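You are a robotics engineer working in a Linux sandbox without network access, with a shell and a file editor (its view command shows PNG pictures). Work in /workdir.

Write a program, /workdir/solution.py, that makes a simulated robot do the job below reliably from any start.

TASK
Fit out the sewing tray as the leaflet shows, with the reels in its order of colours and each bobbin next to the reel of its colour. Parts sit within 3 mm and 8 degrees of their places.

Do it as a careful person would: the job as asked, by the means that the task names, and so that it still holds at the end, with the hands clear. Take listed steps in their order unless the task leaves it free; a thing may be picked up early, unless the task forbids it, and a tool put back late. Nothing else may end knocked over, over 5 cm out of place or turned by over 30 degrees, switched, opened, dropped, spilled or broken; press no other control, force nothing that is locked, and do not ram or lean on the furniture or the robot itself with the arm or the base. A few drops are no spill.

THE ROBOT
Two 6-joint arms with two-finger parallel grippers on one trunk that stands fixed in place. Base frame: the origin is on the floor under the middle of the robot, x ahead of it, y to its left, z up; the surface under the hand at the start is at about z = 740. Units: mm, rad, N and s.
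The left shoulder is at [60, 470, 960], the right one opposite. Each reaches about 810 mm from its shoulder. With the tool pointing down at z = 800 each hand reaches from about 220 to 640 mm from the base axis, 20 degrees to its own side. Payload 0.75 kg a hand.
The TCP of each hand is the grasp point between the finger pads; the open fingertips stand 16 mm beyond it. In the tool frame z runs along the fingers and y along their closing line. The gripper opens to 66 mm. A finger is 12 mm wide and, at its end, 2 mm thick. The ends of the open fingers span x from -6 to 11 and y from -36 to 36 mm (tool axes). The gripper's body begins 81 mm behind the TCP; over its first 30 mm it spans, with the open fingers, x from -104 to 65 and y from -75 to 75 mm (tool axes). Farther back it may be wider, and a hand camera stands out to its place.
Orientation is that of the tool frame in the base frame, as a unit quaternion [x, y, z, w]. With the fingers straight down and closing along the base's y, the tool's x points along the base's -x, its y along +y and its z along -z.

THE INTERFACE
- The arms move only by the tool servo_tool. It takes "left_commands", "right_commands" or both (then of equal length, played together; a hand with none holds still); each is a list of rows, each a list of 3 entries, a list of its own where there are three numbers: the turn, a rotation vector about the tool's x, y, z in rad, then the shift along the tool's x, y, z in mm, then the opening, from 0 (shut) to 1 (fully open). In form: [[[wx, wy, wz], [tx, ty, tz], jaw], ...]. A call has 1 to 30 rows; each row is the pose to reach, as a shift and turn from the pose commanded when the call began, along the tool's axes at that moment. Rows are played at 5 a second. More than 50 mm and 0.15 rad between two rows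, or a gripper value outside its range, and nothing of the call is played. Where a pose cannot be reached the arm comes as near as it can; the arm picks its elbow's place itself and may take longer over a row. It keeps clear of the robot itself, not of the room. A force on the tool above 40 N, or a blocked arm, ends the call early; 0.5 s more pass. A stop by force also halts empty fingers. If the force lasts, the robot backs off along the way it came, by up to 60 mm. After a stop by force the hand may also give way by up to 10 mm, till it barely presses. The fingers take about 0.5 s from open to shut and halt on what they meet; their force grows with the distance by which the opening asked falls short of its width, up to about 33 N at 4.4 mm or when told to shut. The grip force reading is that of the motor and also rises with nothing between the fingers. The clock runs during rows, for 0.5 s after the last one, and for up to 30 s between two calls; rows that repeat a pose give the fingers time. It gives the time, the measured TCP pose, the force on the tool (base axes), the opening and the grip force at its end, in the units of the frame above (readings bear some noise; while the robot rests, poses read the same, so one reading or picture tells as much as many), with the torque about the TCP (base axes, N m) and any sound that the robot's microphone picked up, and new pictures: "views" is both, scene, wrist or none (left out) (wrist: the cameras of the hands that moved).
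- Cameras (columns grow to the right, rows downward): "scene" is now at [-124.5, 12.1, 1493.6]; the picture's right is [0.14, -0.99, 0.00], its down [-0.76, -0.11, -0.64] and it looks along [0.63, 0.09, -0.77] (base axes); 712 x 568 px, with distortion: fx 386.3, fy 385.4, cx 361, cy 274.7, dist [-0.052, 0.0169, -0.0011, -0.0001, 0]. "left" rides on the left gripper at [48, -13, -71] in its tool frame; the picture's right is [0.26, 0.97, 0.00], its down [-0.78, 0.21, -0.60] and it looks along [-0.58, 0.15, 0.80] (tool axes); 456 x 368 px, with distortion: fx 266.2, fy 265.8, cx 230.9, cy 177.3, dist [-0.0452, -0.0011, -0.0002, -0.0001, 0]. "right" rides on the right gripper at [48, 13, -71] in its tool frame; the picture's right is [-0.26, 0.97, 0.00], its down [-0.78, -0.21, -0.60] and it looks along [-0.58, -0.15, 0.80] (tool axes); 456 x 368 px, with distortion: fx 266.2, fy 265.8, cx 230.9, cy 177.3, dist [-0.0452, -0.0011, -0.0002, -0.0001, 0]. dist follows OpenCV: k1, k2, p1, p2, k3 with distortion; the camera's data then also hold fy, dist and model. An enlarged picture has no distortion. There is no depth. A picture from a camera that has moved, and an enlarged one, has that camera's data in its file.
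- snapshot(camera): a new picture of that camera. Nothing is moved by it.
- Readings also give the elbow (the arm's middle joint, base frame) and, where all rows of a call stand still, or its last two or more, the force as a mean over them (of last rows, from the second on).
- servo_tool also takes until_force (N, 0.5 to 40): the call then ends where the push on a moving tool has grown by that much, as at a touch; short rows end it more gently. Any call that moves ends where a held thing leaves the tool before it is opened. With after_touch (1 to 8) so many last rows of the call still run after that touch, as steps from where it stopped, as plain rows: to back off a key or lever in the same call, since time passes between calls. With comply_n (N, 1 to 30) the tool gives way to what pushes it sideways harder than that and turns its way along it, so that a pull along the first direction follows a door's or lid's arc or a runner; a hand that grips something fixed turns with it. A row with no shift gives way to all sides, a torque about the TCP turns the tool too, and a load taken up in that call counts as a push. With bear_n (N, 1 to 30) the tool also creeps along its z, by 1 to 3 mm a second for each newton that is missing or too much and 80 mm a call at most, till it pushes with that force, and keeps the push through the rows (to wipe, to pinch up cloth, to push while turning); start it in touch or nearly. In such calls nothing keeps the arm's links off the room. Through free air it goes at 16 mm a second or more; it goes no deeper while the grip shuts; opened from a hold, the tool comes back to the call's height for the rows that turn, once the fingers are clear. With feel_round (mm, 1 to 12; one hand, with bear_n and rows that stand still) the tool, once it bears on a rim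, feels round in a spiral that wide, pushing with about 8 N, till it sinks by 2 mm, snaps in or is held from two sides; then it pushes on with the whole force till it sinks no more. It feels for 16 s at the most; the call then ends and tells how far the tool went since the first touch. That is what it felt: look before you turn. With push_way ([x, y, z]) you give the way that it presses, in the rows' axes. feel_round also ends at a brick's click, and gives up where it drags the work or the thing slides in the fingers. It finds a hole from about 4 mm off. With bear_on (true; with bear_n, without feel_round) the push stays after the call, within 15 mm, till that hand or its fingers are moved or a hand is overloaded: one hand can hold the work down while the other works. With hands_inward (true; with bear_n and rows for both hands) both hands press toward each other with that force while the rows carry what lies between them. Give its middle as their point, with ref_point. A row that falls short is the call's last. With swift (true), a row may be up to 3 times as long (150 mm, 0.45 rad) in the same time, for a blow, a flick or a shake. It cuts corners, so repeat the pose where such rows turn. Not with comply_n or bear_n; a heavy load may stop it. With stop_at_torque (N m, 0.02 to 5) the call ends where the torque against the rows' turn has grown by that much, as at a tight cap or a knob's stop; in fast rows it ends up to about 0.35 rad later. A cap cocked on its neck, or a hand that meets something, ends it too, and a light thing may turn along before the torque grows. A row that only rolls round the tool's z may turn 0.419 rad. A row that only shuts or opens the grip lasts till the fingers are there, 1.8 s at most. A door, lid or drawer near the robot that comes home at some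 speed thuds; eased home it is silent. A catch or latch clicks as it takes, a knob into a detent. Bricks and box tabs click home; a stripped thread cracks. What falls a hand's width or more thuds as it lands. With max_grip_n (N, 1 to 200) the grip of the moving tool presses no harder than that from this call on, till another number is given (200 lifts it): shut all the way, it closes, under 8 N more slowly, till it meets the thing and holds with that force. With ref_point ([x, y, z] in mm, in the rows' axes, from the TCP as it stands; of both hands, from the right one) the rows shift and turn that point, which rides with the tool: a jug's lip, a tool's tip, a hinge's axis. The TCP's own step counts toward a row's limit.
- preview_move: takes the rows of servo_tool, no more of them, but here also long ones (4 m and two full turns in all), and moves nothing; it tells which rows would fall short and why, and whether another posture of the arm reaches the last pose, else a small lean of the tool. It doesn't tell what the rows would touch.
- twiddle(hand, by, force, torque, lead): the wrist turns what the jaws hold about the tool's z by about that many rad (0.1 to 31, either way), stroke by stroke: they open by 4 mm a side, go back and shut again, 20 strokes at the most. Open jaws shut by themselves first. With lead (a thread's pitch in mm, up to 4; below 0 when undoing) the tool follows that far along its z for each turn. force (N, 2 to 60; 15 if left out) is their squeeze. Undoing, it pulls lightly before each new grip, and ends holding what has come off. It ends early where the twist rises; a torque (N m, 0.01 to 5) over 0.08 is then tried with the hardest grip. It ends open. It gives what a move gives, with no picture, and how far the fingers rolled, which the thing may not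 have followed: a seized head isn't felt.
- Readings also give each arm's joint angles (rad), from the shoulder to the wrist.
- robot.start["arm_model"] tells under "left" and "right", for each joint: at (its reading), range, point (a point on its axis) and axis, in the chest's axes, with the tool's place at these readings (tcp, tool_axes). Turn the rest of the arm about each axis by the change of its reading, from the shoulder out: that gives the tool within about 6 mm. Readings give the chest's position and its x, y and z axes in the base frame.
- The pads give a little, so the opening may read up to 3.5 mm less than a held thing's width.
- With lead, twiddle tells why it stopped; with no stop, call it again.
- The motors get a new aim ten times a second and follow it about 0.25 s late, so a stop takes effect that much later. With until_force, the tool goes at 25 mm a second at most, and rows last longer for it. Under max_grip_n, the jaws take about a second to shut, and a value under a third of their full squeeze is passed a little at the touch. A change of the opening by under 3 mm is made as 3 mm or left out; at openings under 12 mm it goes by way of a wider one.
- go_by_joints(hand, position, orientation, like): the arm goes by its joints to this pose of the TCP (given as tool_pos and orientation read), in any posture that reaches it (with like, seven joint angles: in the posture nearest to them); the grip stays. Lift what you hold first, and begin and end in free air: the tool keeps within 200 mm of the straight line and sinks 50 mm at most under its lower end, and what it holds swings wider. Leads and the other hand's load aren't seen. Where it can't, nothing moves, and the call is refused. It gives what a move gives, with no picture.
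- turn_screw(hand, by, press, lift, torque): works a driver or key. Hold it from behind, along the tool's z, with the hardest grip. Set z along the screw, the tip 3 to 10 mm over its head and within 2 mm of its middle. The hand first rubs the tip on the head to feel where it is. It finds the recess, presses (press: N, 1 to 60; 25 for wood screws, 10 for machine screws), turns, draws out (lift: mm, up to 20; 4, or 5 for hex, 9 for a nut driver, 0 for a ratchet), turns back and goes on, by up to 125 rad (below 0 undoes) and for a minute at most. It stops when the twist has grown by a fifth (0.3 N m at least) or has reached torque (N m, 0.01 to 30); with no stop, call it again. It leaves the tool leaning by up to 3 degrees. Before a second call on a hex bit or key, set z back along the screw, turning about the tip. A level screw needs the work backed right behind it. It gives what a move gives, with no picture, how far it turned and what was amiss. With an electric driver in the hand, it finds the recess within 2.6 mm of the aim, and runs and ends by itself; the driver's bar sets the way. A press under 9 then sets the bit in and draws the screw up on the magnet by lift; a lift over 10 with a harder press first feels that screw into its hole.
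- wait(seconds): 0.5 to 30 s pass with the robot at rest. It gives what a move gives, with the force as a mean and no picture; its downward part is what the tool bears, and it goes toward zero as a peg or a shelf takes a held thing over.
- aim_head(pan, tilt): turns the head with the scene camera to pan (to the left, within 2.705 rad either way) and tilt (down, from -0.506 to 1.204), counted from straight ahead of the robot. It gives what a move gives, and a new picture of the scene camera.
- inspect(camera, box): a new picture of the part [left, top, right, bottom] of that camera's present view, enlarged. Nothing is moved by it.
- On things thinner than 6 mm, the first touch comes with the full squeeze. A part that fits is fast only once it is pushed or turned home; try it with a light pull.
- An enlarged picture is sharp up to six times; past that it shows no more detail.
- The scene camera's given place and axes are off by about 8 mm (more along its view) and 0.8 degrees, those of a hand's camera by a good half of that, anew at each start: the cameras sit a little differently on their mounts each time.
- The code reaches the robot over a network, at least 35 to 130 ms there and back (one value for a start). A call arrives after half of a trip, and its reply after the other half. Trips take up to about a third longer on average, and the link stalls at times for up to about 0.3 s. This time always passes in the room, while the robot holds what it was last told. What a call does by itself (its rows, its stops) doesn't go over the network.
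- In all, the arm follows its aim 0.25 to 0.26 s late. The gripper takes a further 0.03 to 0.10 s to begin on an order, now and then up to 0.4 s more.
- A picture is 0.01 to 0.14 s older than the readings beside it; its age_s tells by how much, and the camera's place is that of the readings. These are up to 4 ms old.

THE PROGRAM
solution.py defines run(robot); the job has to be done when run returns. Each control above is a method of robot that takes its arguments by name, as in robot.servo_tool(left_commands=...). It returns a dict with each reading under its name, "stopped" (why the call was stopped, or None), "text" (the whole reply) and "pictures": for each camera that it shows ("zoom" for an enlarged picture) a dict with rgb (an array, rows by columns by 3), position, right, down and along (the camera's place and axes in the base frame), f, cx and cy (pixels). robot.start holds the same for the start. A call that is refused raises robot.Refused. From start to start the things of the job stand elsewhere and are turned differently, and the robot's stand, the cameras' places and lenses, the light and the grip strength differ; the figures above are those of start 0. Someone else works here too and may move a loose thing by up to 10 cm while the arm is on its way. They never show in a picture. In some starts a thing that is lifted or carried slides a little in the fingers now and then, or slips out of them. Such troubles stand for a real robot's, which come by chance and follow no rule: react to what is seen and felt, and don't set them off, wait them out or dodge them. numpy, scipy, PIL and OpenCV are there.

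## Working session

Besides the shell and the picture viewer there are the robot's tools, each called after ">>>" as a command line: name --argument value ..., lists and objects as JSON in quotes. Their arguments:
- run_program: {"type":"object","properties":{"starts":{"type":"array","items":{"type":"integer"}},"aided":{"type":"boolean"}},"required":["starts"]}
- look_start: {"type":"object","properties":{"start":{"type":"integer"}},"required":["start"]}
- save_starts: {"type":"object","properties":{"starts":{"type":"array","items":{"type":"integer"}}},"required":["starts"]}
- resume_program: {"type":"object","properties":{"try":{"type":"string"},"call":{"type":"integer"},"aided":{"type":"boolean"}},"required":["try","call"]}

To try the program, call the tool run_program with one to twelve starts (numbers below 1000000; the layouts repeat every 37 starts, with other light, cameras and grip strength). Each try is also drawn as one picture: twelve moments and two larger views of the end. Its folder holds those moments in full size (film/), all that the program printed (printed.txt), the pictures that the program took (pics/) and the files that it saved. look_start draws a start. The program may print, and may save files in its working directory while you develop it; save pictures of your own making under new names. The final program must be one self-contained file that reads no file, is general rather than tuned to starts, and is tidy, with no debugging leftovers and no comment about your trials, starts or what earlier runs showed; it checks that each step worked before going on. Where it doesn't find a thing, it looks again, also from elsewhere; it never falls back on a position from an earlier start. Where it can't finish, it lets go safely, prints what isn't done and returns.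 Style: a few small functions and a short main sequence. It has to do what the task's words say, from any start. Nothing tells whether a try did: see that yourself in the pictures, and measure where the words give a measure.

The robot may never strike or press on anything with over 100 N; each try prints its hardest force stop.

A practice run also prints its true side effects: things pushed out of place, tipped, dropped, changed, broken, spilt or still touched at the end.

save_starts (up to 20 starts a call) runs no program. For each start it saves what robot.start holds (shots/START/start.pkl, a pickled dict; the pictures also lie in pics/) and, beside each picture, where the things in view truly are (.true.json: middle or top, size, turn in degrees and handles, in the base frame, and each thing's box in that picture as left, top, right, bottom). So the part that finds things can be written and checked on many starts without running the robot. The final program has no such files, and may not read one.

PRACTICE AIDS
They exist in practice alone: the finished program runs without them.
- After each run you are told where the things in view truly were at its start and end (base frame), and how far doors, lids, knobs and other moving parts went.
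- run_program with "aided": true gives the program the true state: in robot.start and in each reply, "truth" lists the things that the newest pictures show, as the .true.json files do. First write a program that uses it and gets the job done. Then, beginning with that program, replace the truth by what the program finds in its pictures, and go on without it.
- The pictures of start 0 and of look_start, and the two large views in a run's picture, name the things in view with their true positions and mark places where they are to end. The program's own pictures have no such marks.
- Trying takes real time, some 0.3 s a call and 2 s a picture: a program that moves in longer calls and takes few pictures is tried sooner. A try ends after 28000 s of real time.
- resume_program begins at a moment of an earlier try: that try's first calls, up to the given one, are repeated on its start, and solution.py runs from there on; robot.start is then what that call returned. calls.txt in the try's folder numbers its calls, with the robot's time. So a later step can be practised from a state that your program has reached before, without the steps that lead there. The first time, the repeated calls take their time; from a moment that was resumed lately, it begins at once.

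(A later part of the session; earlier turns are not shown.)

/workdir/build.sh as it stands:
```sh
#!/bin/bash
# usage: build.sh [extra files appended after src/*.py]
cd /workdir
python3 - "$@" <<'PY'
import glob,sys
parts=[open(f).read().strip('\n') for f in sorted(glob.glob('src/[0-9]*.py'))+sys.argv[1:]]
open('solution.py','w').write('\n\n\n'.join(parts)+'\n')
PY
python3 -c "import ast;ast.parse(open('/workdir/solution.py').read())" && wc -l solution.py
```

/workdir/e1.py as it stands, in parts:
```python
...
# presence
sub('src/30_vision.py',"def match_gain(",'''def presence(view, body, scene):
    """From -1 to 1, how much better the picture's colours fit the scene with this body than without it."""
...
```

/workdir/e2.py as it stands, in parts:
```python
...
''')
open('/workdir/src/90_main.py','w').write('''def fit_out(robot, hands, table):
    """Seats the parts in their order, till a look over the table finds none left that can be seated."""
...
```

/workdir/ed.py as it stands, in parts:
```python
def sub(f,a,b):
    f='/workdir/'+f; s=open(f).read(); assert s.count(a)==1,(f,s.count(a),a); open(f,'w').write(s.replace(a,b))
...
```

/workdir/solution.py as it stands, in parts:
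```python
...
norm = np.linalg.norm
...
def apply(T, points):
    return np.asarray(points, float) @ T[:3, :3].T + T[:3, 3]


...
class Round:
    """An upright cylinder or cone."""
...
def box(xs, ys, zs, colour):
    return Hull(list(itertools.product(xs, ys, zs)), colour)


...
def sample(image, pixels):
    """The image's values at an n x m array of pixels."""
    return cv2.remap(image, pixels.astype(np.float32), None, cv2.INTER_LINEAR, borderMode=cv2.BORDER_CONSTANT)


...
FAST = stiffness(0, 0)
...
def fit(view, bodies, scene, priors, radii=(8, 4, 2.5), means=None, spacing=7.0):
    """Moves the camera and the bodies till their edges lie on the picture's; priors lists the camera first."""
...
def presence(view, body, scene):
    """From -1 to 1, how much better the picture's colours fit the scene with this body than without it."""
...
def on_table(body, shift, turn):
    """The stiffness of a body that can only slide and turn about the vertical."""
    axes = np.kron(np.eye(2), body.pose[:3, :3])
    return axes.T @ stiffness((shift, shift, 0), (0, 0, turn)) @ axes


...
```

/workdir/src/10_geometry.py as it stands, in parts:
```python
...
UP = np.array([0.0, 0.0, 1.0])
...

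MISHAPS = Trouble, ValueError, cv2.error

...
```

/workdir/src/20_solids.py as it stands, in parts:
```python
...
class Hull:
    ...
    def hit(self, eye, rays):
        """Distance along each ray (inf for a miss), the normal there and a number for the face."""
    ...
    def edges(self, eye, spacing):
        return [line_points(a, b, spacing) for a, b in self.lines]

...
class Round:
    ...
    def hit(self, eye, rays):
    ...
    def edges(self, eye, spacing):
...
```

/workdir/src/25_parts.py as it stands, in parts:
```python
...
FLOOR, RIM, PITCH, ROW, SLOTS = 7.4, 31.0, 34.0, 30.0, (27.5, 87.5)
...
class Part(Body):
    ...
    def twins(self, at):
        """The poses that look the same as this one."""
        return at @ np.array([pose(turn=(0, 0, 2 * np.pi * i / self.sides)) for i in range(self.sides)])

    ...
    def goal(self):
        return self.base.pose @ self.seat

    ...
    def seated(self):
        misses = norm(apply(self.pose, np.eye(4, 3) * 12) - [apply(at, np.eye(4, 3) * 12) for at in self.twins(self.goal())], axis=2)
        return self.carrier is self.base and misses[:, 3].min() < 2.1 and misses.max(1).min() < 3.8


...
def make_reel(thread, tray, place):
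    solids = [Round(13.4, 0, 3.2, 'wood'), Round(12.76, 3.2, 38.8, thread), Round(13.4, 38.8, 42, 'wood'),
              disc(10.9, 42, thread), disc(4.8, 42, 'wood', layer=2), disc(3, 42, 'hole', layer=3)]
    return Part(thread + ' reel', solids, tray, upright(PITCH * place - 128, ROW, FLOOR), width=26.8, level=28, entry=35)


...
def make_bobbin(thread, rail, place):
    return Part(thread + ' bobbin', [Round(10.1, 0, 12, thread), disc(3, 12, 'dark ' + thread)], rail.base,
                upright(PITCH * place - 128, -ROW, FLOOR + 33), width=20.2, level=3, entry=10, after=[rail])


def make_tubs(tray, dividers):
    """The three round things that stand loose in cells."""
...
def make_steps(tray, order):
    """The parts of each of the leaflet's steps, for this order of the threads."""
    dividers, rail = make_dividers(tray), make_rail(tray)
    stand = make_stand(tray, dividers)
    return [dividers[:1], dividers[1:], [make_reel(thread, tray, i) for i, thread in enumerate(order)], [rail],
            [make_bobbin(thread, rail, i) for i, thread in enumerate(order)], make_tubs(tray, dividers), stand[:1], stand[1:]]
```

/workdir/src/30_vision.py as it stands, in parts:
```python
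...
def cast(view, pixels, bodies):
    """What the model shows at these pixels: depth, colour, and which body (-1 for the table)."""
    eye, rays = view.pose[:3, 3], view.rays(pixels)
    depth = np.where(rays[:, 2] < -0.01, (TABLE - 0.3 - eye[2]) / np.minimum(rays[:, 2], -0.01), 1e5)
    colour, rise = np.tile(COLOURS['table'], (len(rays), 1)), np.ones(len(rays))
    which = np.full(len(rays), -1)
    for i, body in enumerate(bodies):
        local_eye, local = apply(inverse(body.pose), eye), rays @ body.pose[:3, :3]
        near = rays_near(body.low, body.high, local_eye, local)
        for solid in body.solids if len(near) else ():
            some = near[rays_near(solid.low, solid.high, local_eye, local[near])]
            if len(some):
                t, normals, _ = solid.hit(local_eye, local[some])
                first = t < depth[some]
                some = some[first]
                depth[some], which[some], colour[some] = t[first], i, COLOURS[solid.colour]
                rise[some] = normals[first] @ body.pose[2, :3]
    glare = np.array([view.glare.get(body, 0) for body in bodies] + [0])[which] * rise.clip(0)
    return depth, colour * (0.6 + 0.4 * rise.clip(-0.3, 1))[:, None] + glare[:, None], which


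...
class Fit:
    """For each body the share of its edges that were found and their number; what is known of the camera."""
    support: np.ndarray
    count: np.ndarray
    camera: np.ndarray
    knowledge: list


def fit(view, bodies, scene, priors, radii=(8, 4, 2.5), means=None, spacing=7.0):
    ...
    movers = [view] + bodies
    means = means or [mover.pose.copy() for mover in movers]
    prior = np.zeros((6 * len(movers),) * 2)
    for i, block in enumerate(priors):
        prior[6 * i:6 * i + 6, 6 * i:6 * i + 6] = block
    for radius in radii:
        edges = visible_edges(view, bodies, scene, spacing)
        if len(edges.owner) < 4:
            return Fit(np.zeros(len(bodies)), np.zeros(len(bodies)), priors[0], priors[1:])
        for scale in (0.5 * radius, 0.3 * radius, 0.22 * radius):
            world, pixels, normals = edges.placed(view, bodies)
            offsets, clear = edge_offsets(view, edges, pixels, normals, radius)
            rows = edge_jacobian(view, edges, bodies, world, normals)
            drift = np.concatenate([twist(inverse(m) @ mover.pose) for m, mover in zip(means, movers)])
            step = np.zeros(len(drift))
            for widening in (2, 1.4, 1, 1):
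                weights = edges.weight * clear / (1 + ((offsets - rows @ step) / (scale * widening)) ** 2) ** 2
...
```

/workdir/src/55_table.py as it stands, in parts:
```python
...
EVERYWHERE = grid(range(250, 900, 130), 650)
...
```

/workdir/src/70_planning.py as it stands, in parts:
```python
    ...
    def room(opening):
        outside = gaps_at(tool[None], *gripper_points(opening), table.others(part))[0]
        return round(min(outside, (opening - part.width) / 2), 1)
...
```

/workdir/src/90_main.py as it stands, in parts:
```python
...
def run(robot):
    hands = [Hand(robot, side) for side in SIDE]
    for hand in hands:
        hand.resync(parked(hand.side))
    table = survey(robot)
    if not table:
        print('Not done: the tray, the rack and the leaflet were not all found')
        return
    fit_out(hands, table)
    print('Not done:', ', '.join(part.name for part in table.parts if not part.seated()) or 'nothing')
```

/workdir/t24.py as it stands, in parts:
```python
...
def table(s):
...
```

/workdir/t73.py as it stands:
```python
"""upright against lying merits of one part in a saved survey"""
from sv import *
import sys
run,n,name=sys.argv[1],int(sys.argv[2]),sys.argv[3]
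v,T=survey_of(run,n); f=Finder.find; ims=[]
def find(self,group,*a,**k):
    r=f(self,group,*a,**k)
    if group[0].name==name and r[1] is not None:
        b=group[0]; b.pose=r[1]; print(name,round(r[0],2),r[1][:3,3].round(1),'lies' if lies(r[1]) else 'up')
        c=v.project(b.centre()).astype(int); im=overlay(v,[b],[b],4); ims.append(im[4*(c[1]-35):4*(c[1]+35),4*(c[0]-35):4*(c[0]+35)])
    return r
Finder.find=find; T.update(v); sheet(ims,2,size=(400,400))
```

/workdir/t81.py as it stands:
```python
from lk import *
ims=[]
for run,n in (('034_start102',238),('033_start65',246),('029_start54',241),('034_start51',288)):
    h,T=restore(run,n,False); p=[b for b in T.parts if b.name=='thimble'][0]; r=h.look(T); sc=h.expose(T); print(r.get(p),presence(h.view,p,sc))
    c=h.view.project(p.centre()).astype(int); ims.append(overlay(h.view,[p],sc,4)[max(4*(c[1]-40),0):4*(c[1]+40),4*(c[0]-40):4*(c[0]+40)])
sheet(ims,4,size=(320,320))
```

View /workdir/runs/034_start45/film.png

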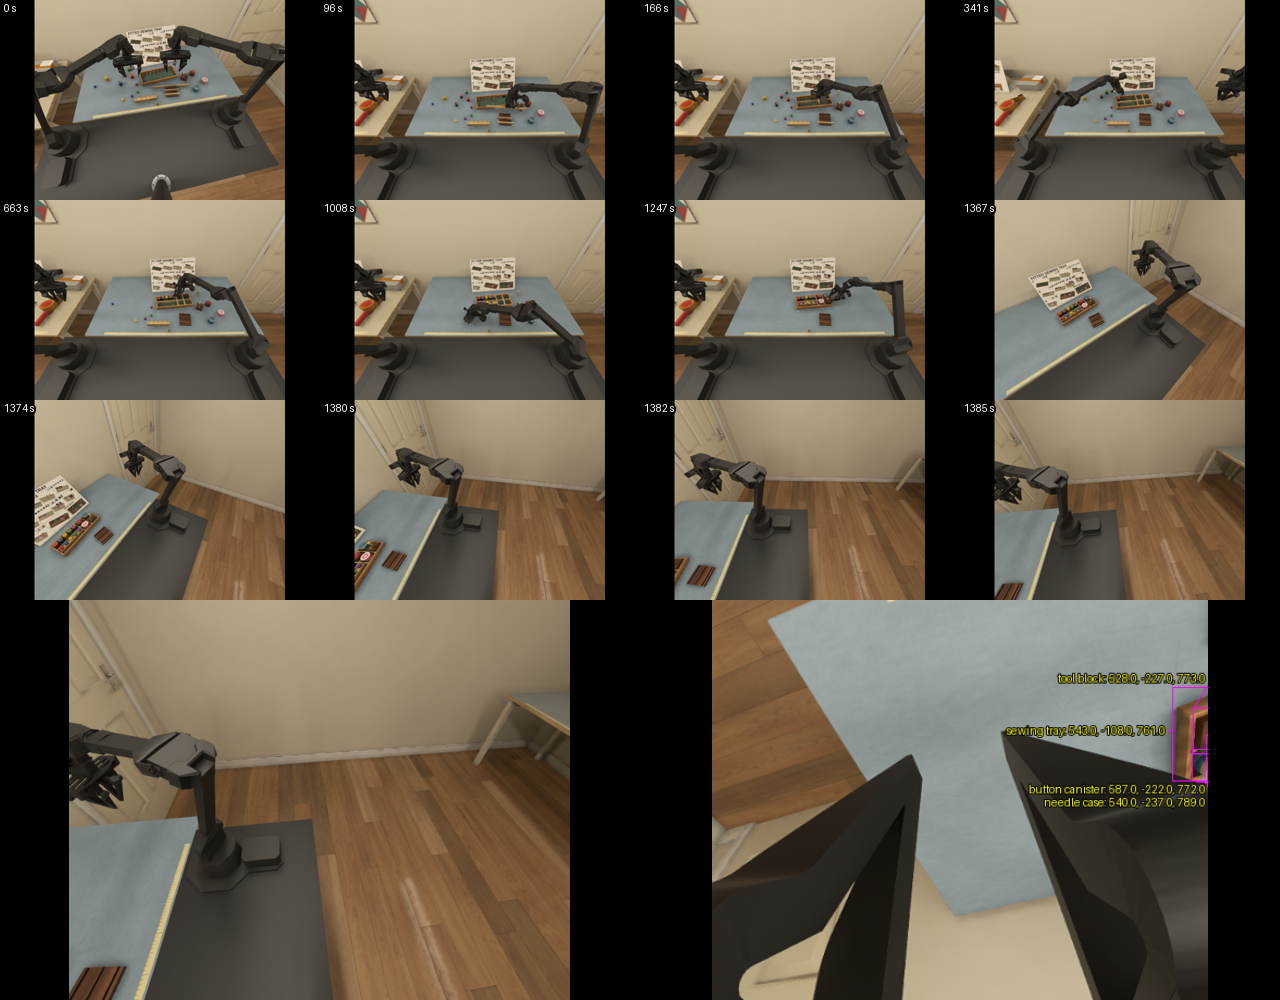

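```bash
cd /workdir && ./build.sh && python3 - <<'EOF'
import ast,re,collections
src=open('solution.py').read(); t=ast.parse(src)
names=collections.Counter(re.findall(r'[A-Za-z_]\w*',src))
for n in ast.walk(t):
    if isinstance(n,(ast.FunctionDef,ast.ClassDef)) and names[n.name]<2: print('unused def',n.name)
    if isinstance(n,ast.Name) and isinstance(n.ctx,ast.Store) and names[n.id]<2: print('unused var',n.id,n.lineno)
    if isinstance(n,ast.Attribute) and isinstance(n.ctx,ast.Store) and names[n.attr]<2: print('unused attr',n.attr)
    if isinstance(n,ast.FunctionDef):
        used={x.id for x in ast.walk(n) if isinstance(x,ast.Name) and isinstance(x.ctx,ast.Load)}
        for a in n.args.args:
            if a.arg not in used and a.arg!='self': print('unused arg',n.name,a.arg)
        for x in ast.walk(n):
            if isinstance(x,ast.Name) and isinstance(x.ctx,ast.Store) and x.id not in used and x.id!='_': print('unused local',n.name,x.id)
        if n.end_lineno-n.lineno>27: print('long',n.name,n.end_lineno-n.lineno)
print(max(map(len,src.split('\n'))), sum(len(l)>125 for l in src.split('\n')))
EOF
grep -n "knowledge\|#" solution.py | cut -c1-140; sed -n 1,94p src/20_solids.py
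```

```text
2008 solution.py
long fit 28
long plan 28
unused arg edges eye
long look 28
133 8
28:# ---------------------------------------------------------------- poses
81:# ---------------------------------------------------------------- solids
251:# ---------------------------------------------------------------- the things of the job
427:# ---------------------------------------------------------------- fitting models to pictures
661:    knowledge: list
684:                knowledge = weighted @ rows + prior
685:                step = np.linalg.solve(knowledge, weighted @ offsets - prior @ drift)
690:    spread = np.linalg.inv(knowledge)
718:# ---------------------------------------------------------------- kinematics
783:# ---------------------------------------------------------------- finding things with the head camera
978:# ---------------------------------------------------------------- what stands on the table
1149:# ---------------------------------------------------------------- moving an arm
1231:# ---------------------------------------------------------------- where a hand truly is
1444:# ---------------------------------------------------------------- choosing hand, grip and way
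1654:# ---------------------------------------------------------------- handling
1959:# ---------------------------------------------------------------- the job
# ---------------------------------------------------------------- solids

class Hull:
    """A convex solid with flat faces."""

    def __init__(self, corners, colour):
        self.corners, self.colour = np.array(corners, float), colour
        planes = np.unique(ConvexHull(self.corners).equations.round(6), axis=0)
        self.normals, self.offsets = planes[:, :3], planes[:, 3]
        self.low, self.high = self.corners.min(0), self.corners.max(0)
        on = np.abs(self.corners @ self.normals.T + self.offsets) < 1e-3
        pairs = itertools.combinations(range(len(on)), 2)
        self.lines = [self.corners[[i, j]] for i, j in pairs if (on[i] & on[j]).sum() >= 2]

    def hit(self, eye, rays):
        """Distance along each ray (inf for a miss), the normal there and a number for the face."""
        slope = rays @ self.normals.T
        slope[slope == 0] = 1e-12
        t = -(self.normals @ eye + self.offsets) / slope
        entries = np.where(slope < 0, t, -np.inf)
        face = entries.argmax(1)
        entry = entries.max(1)
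        inside = (entry < np.where(slope > 0, t, np.inf).min(1)) & (entry > 0)
        return np.where(inside, entry, np.inf), self.normals[face], face

    def edges(self, eye, spacing):
        return [line_points(a, b, spacing) for a, b in self.lines]

    def distance(self, points):
        outside = np.maximum(np.maximum(self.low - points, points - self.high), 0)
        planes = (points @ self.normals.T + self.offsets).max(1)
        return np.where(planes > 0, np.maximum(planes, norm(outside, axis=1)), planes)


class Round:
    """An upright cylinder or cone."""

    def __init__(self, radius, z0, z1, colour, at=(0, 0), top_radius=None):
        self.at, self.z0, self.z1, self.colour = np.array(at, float), z0, z1, colour
        self.r0, self.r1 = radius, radius if top_radius is None else top_radius
        self.taper = (self.r1 - self.r0) / (z1 - z0)
        widest = max(self.r0, self.r1)
        self.low, self.high = np.r_[self.at - widest, z0], np.r_[self.at + widest, z1]

    def hit(self, eye, rays):
        o, d, dz = eye[:2] - self.at, rays[:, :2], rays[:, 2] + 1e-12
        r = self.r0 + self.taper * (eye[2] - self.z0)
        a = (d * d).sum(1) - (self.taper * dz) ** 2 + 1e-12
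        b = d @ o - r * self.taper * dz
        root = b * b - a * (o @ o - r * r)
        t = (-b - np.sqrt(np.maximum(root, 0))) / a
        z = eye[2] + t * dz
        t = np.where((root > 0) & (z > self.z0) & (z < self.z1) & (t > 0), t, np.inf)
        out = unit(o + np.minimum(t, 1e6)[:, None] * d)
        normals = unit(np.c_[out, np.full(len(t), -self.taper)])
        level, radius, sign = (self.z1, self.r1, 1) if eye[2] > self.z1 else (self.z0, self.r0, -1)
        t_end = (level - eye[2]) / dz
        end = (t_end > 0) & (t_end < t) & (norm(o + t_end[:, None] * d, axis=1) < radius)
        normals[end] = sign * UP
        return np.where(end, t_end, t), normals, end.astype(int)

    def edges(self, eye, spacing):
        found = []
        for z, r in ((self.z0, self.r0), (self.z1, self.r1)):
            a = np.linspace(0, 2 * np.pi, int(np.clip(2 * np.pi * r / spacing, 12, 48)), endpoint=False)
            ring = np.c_[np.cos(a), np.sin(a), 0 * a]
            found.append((np.r_[self.at, z] + r * ring, np.cross(UP, ring)))
        o = eye[:2] - self.at
        cosine = (self.r0 + self.taper * (eye[2] - self.z0)) / (norm(o) + 1e-9)
        if abs(cosine) < 1 and self.z1 - self.z0 > 1:
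            for a in np.arctan2(o[1], o[0]) + np.arccos(cosine) * np.array([-1, 1]):
                out = np.array([np.cos(a), np.sin(a)])
                found.append(line_points(np.r_[self.at + self.r0 * out, self.z0],
                                         np.r_[self.at + self.r1 * out, self.z1], spacing))
        return found

    def distance(self, points):
        z = points[:, 2]
        side = norm(points[:, :2] - self.at, axis=1) - self.r0 - self.taper * (z.clip(self.z0, self.z1) - self.z0)
        end = np.maximum(self.z0 - z, z - self.z1)
        return np.hypot(np.maximum(side, 0), np.maximum(end, 0)) + np.minimum(np.maximum(side, end), 0)


class Soft(Round):
    """A slice of a smooth dome, with no change of shade to the next."""

    def hit(self, eye, rays):
        t, normals, face = super().hit(eye, rays)
        return t, 0 * normals + 0.6 * UP, face


def box(xs, ys, zs, colour):
    return Hull(list(itertools.product(xs, ys, zs)), colour)
```

```bash
cd /workdir && python3 - <<'EOF'
from ed import *
sub('src/30_vision.py','''    camera: np.ndarray
    knowledge: list
''','''    camera: np.ndarray
''')
sub('src/30_vision.py','priors[0], priors[1:])','priors[0])')
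sub('src/30_vision.py','''    spread = np.linalg.inv(knowledge)
    blocks = [np.linalg.inv(spread[i:i + 6, i:i + 6]) for i in range(0, len(spread), 6)]
    return Fit(np.bincount(edges.owner, agree, len(bodies)) / (count + 1e-9), count, blocks[0], blocks[1:])
''','''    support = np.bincount(edges.owner, agree, len(bodies)) / (count + 1e-9)
    return Fit(support, count, np.linalg.inv(np.linalg.inv(knowledge)[:6, :6]))
''')
sub('src/30_vision.py','t, normals, _ = solid.hit','t, normals = solid.hit')
sub('src/20_solids.py','"""Distance along each ray (inf for a miss), the normal there and a number for the face."""','"""The distance along each ray (inf for a miss) and the normal there."""')
sub('src/20_solids.py','''        face = entries.argmax(1)
        entry = entries.max(1)
''','''        entry = entries.max(1)
''')
sub('src/20_solids.py','self.normals[face], face','self.normals[entries.argmax(1)]')
sub('src/20_solids.py','normals, end.astype(int)','normals')
sub('src/20_solids.py','''        t, normals, face = super().hit(eye, rays)
        return t, 0 * normals + 0.6 * UP, face''','''        t, normals = super().hit(eye, rays)
        return t, 0 * normals + 0.6 * UP''')
sub('src/90_main.py','''    print('Not done:', ', '.join(part.name for part in table.parts if not part.seated()) or 'nothing')''','''    left = [part.name for part in table.parts if not part.seated()]
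    print('Not done: ' + ', '.join(left) if left else 'Done')''')
sub('src/10_geometry.py','MISHAPS = Trouble, ValueError, cv2.error','MISHAPS = Trouble, ValueError, IndexError, cv2.error')
EOF
grep -n "\.hit(" src/*.py; ./build.sh; awk 'length>125{print FILENAME": "FNR": "$0}' src/*.py; export OMP_NUM_THREADS=1; python3 t81.py; python3 t73.py 033_start65 245 thimble
```

```text
src/20_solids.py:87:        t, normals = super().hit(eye, rays)
src/30_vision.py:82:                t, normals = solid.hit(local_eye, local[some])
2006 solution.py
src/25_parts.py: 112:         misses = norm(apply(self.pose, np.eye(4, 3) * 12) - [apply(at, np.eye(4, 3) * 12) for at in self.twins(self.goal())], axis=2)
src/25_parts.py: 131:     solids = [box((-81, 81), (-13, 13), (0, 33), 'wood')] + [Round(2.3, 33, 43, 'steel', (PITCH * i, 0)) for i in range(-2, 3)]
src/25_parts.py: 174:             [make_bobbin(thread, rail, i) for i, thread in enumerate(order)], make_tubs(tray, dividers), stand[:1], stand[1:]]
src/55_table.py: 76:             found.append((fit(finder.view, [leaflet], scene, [FAST, on_table(leaflet, 5, 0.03)], (3,)).support[0], leaflet.pose))
src/55_table.py: 132:         found = [finder.find([part], part.headings(), EVERYWHERE, part.turns), finder.find([part], fallen, EVERYWHERE, 2, 0.8)]
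src/65_hand.py: 126:             depths, rolls = ((-1.5, 0, 1.5) if sigma[2] > 3 else (0,)), (np.arange(-2, 2.1, 0.8) if sigma[5] > 0.015 else (0,))
src/70_planning.py: 76:     costs[fine] = np.where(gaps > 0.5, 0.03 / (room[fine] + 0.015) + 3 / gaps.clip(0.1) + 0.75 * (tilts[fine] + 0.05) ** 2, np.inf)
src/80_handling.py: 58:     if seen < max(support, 0.4) and presence(hand.view, part, table.bodies + hand.fingers) < (0.35 if seen < support else -0.25):
0.5030804582754694 0.53650177
0.4272997196182407 -0.08444635
0.7004012573273957 0.36483786
0.4355237000386874 0.5016175
thimble 0.82 [ 482.3 -536.3  740. ] up
thimble 0.88 [ 476.7 -531.1  748.2] lies
```

```bash
cd /workdir && python3 - <<'EOF'
from ed import *
sub('src/25_parts.py','''        misses = norm(apply(self.pose, np.eye(4, 3) * 12) - [apply(at, np.eye(4, 3) * 12) for at in self.twins(self.goal())], axis=2)
''','''        marks = 12 * np.eye(4, 3)
        misses = norm(apply(self.pose, marks) - [apply(at, marks) for at in self.twins(self.goal())], axis=2)
''')
sub('src/25_parts.py','''    solids = [box((-81, 81), (-13, 13), (0, 33), 'wood')] + [Round(2.3, 33, 43, 'steel', (PITCH * i, 0)) for i in range(-2, 3)]
''','''    pins = [Round(2.3, 33, 43, 'steel', (PITCH * i, 0)) for i in range(-2, 3)]
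    solids = [box((-81, 81), (-13, 13), (0, 33), 'wood')] + pins
''')
sub('src/25_parts.py','''    return [dividers[:1], dividers[1:], [make_reel(thread, tray, i) for i, thread in enumerate(order)], [rail],
            [make_bobbin(thread, rail, i) for i, thread in enumerate(order)], make_tubs(tray, dividers), stand[:1], stand[1:]]''','''    reels = [make_reel(thread, tray, i) for i, thread in enumerate(order)]
    bobbins = [make_bobbin(thread, rail, i) for i, thread in enumerate(order)]
    return [dividers[:1], dividers[1:], reels, [rail], bobbins, make_tubs(tray, dividers), stand[:1], stand[1:]]''')
sub('src/55_table.py','''            found.append((fit(finder.view, [leaflet], scene, [FAST, on_table(leaflet, 5, 0.03)], (3,)).support[0], leaflet.pose))
''','''            result = fit(finder.view, [leaflet], scene, [FAST, on_table(leaflet, 5, 0.03)], (3,))
            found.append((result.support[0], leaflet.pose))
''')
sub('src/55_table.py','''part.turns), finder.find([part], fallen, EVERYWHERE, 2, 0.8)]''','''part.turns),
                 finder.find([part], fallen, EVERYWHERE, 2, 0.8)]''')
sub('src/65_hand.py','''            depths, rolls = ((-1.5, 0, 1.5) if sigma[2] > 3 else (0,)), (np.arange(-2, 2.1, 0.8) if sigma[5] > 0.015 else (0,))
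''','''            depths = (-1.5, 0, 1.5) if sigma[2] > 3 else (0,)
            rolls = np.arange(-2, 2.1, 0.8) if sigma[5] > 0.015 else (0,)
''')
sub('src/70_planning.py','''    costs[fine] = np.where(gaps > 0.5, 0.03 / (room[fine] + 0.015) + 3 / gaps.clip(0.1) + 0.75 * (tilts[fine] + 0.05) ** 2, np.inf)
''','''    effort = 0.03 / (room[fine] + 0.015) + 3 / gaps.clip(0.1) + 0.75 * (tilts[fine] + 0.05) ** 2
    costs[fine] = np.where(gaps > 0.5, effort, np.inf)
''')
sub('src/80_handling.py','''    if seen < max(support, 0.4) and presence(hand.view, part, table.bodies + hand.fingers) < (0.35 if seen < support else -0.25):
''','''    needed = 0.35 if seen < support else -0.25
    if seen < max(support, 0.4) and presence(hand.view, part, table.bodies + hand.fingers) < needed:
''')
EOF
./build.sh; awk 'length>125{print FILENAME": "FNR}' src/*.py; export OMP_NUM_THREADS=1; python3 t81.py | head -2; python3 t73.py 033_start65 245 thimble; grep -n "open(\|pickle\|truth\|import" solution.py; python3 -c "
import random; random.seed(); s=random.sample(range(1000,1000000),12); print(s,[x%37 for x in s])"; md5sum solution.py; cp solution.py old/final_a.py
```

```text
2014 solution.py
0.5030804582754694 0.53650177
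0.4272997196182407 -0.08444635
thimble 0.82 [ 482.3 -536.3  740. ] up
thimble 0.88 [ 476.7 -531.1  748.2] lies
7:import copy
8:import itertools
9:from dataclasses import dataclass
11:import cv2
12:import numpy as np
13:from scipy.spatial import ConvexHull
14:from scipy.spatial.transform import Rotation
[961372, 107209, 683847, 828847, 479422, 168030, 44941, 174963, 524182, 699031, 858883, 851933] [1, 20, 13, 10, 13, 13, 23, 27, 3, 27, 2, 8]
b3cc6ae74dd71f7a6a1e6d6e68a5854d  solution.py
```

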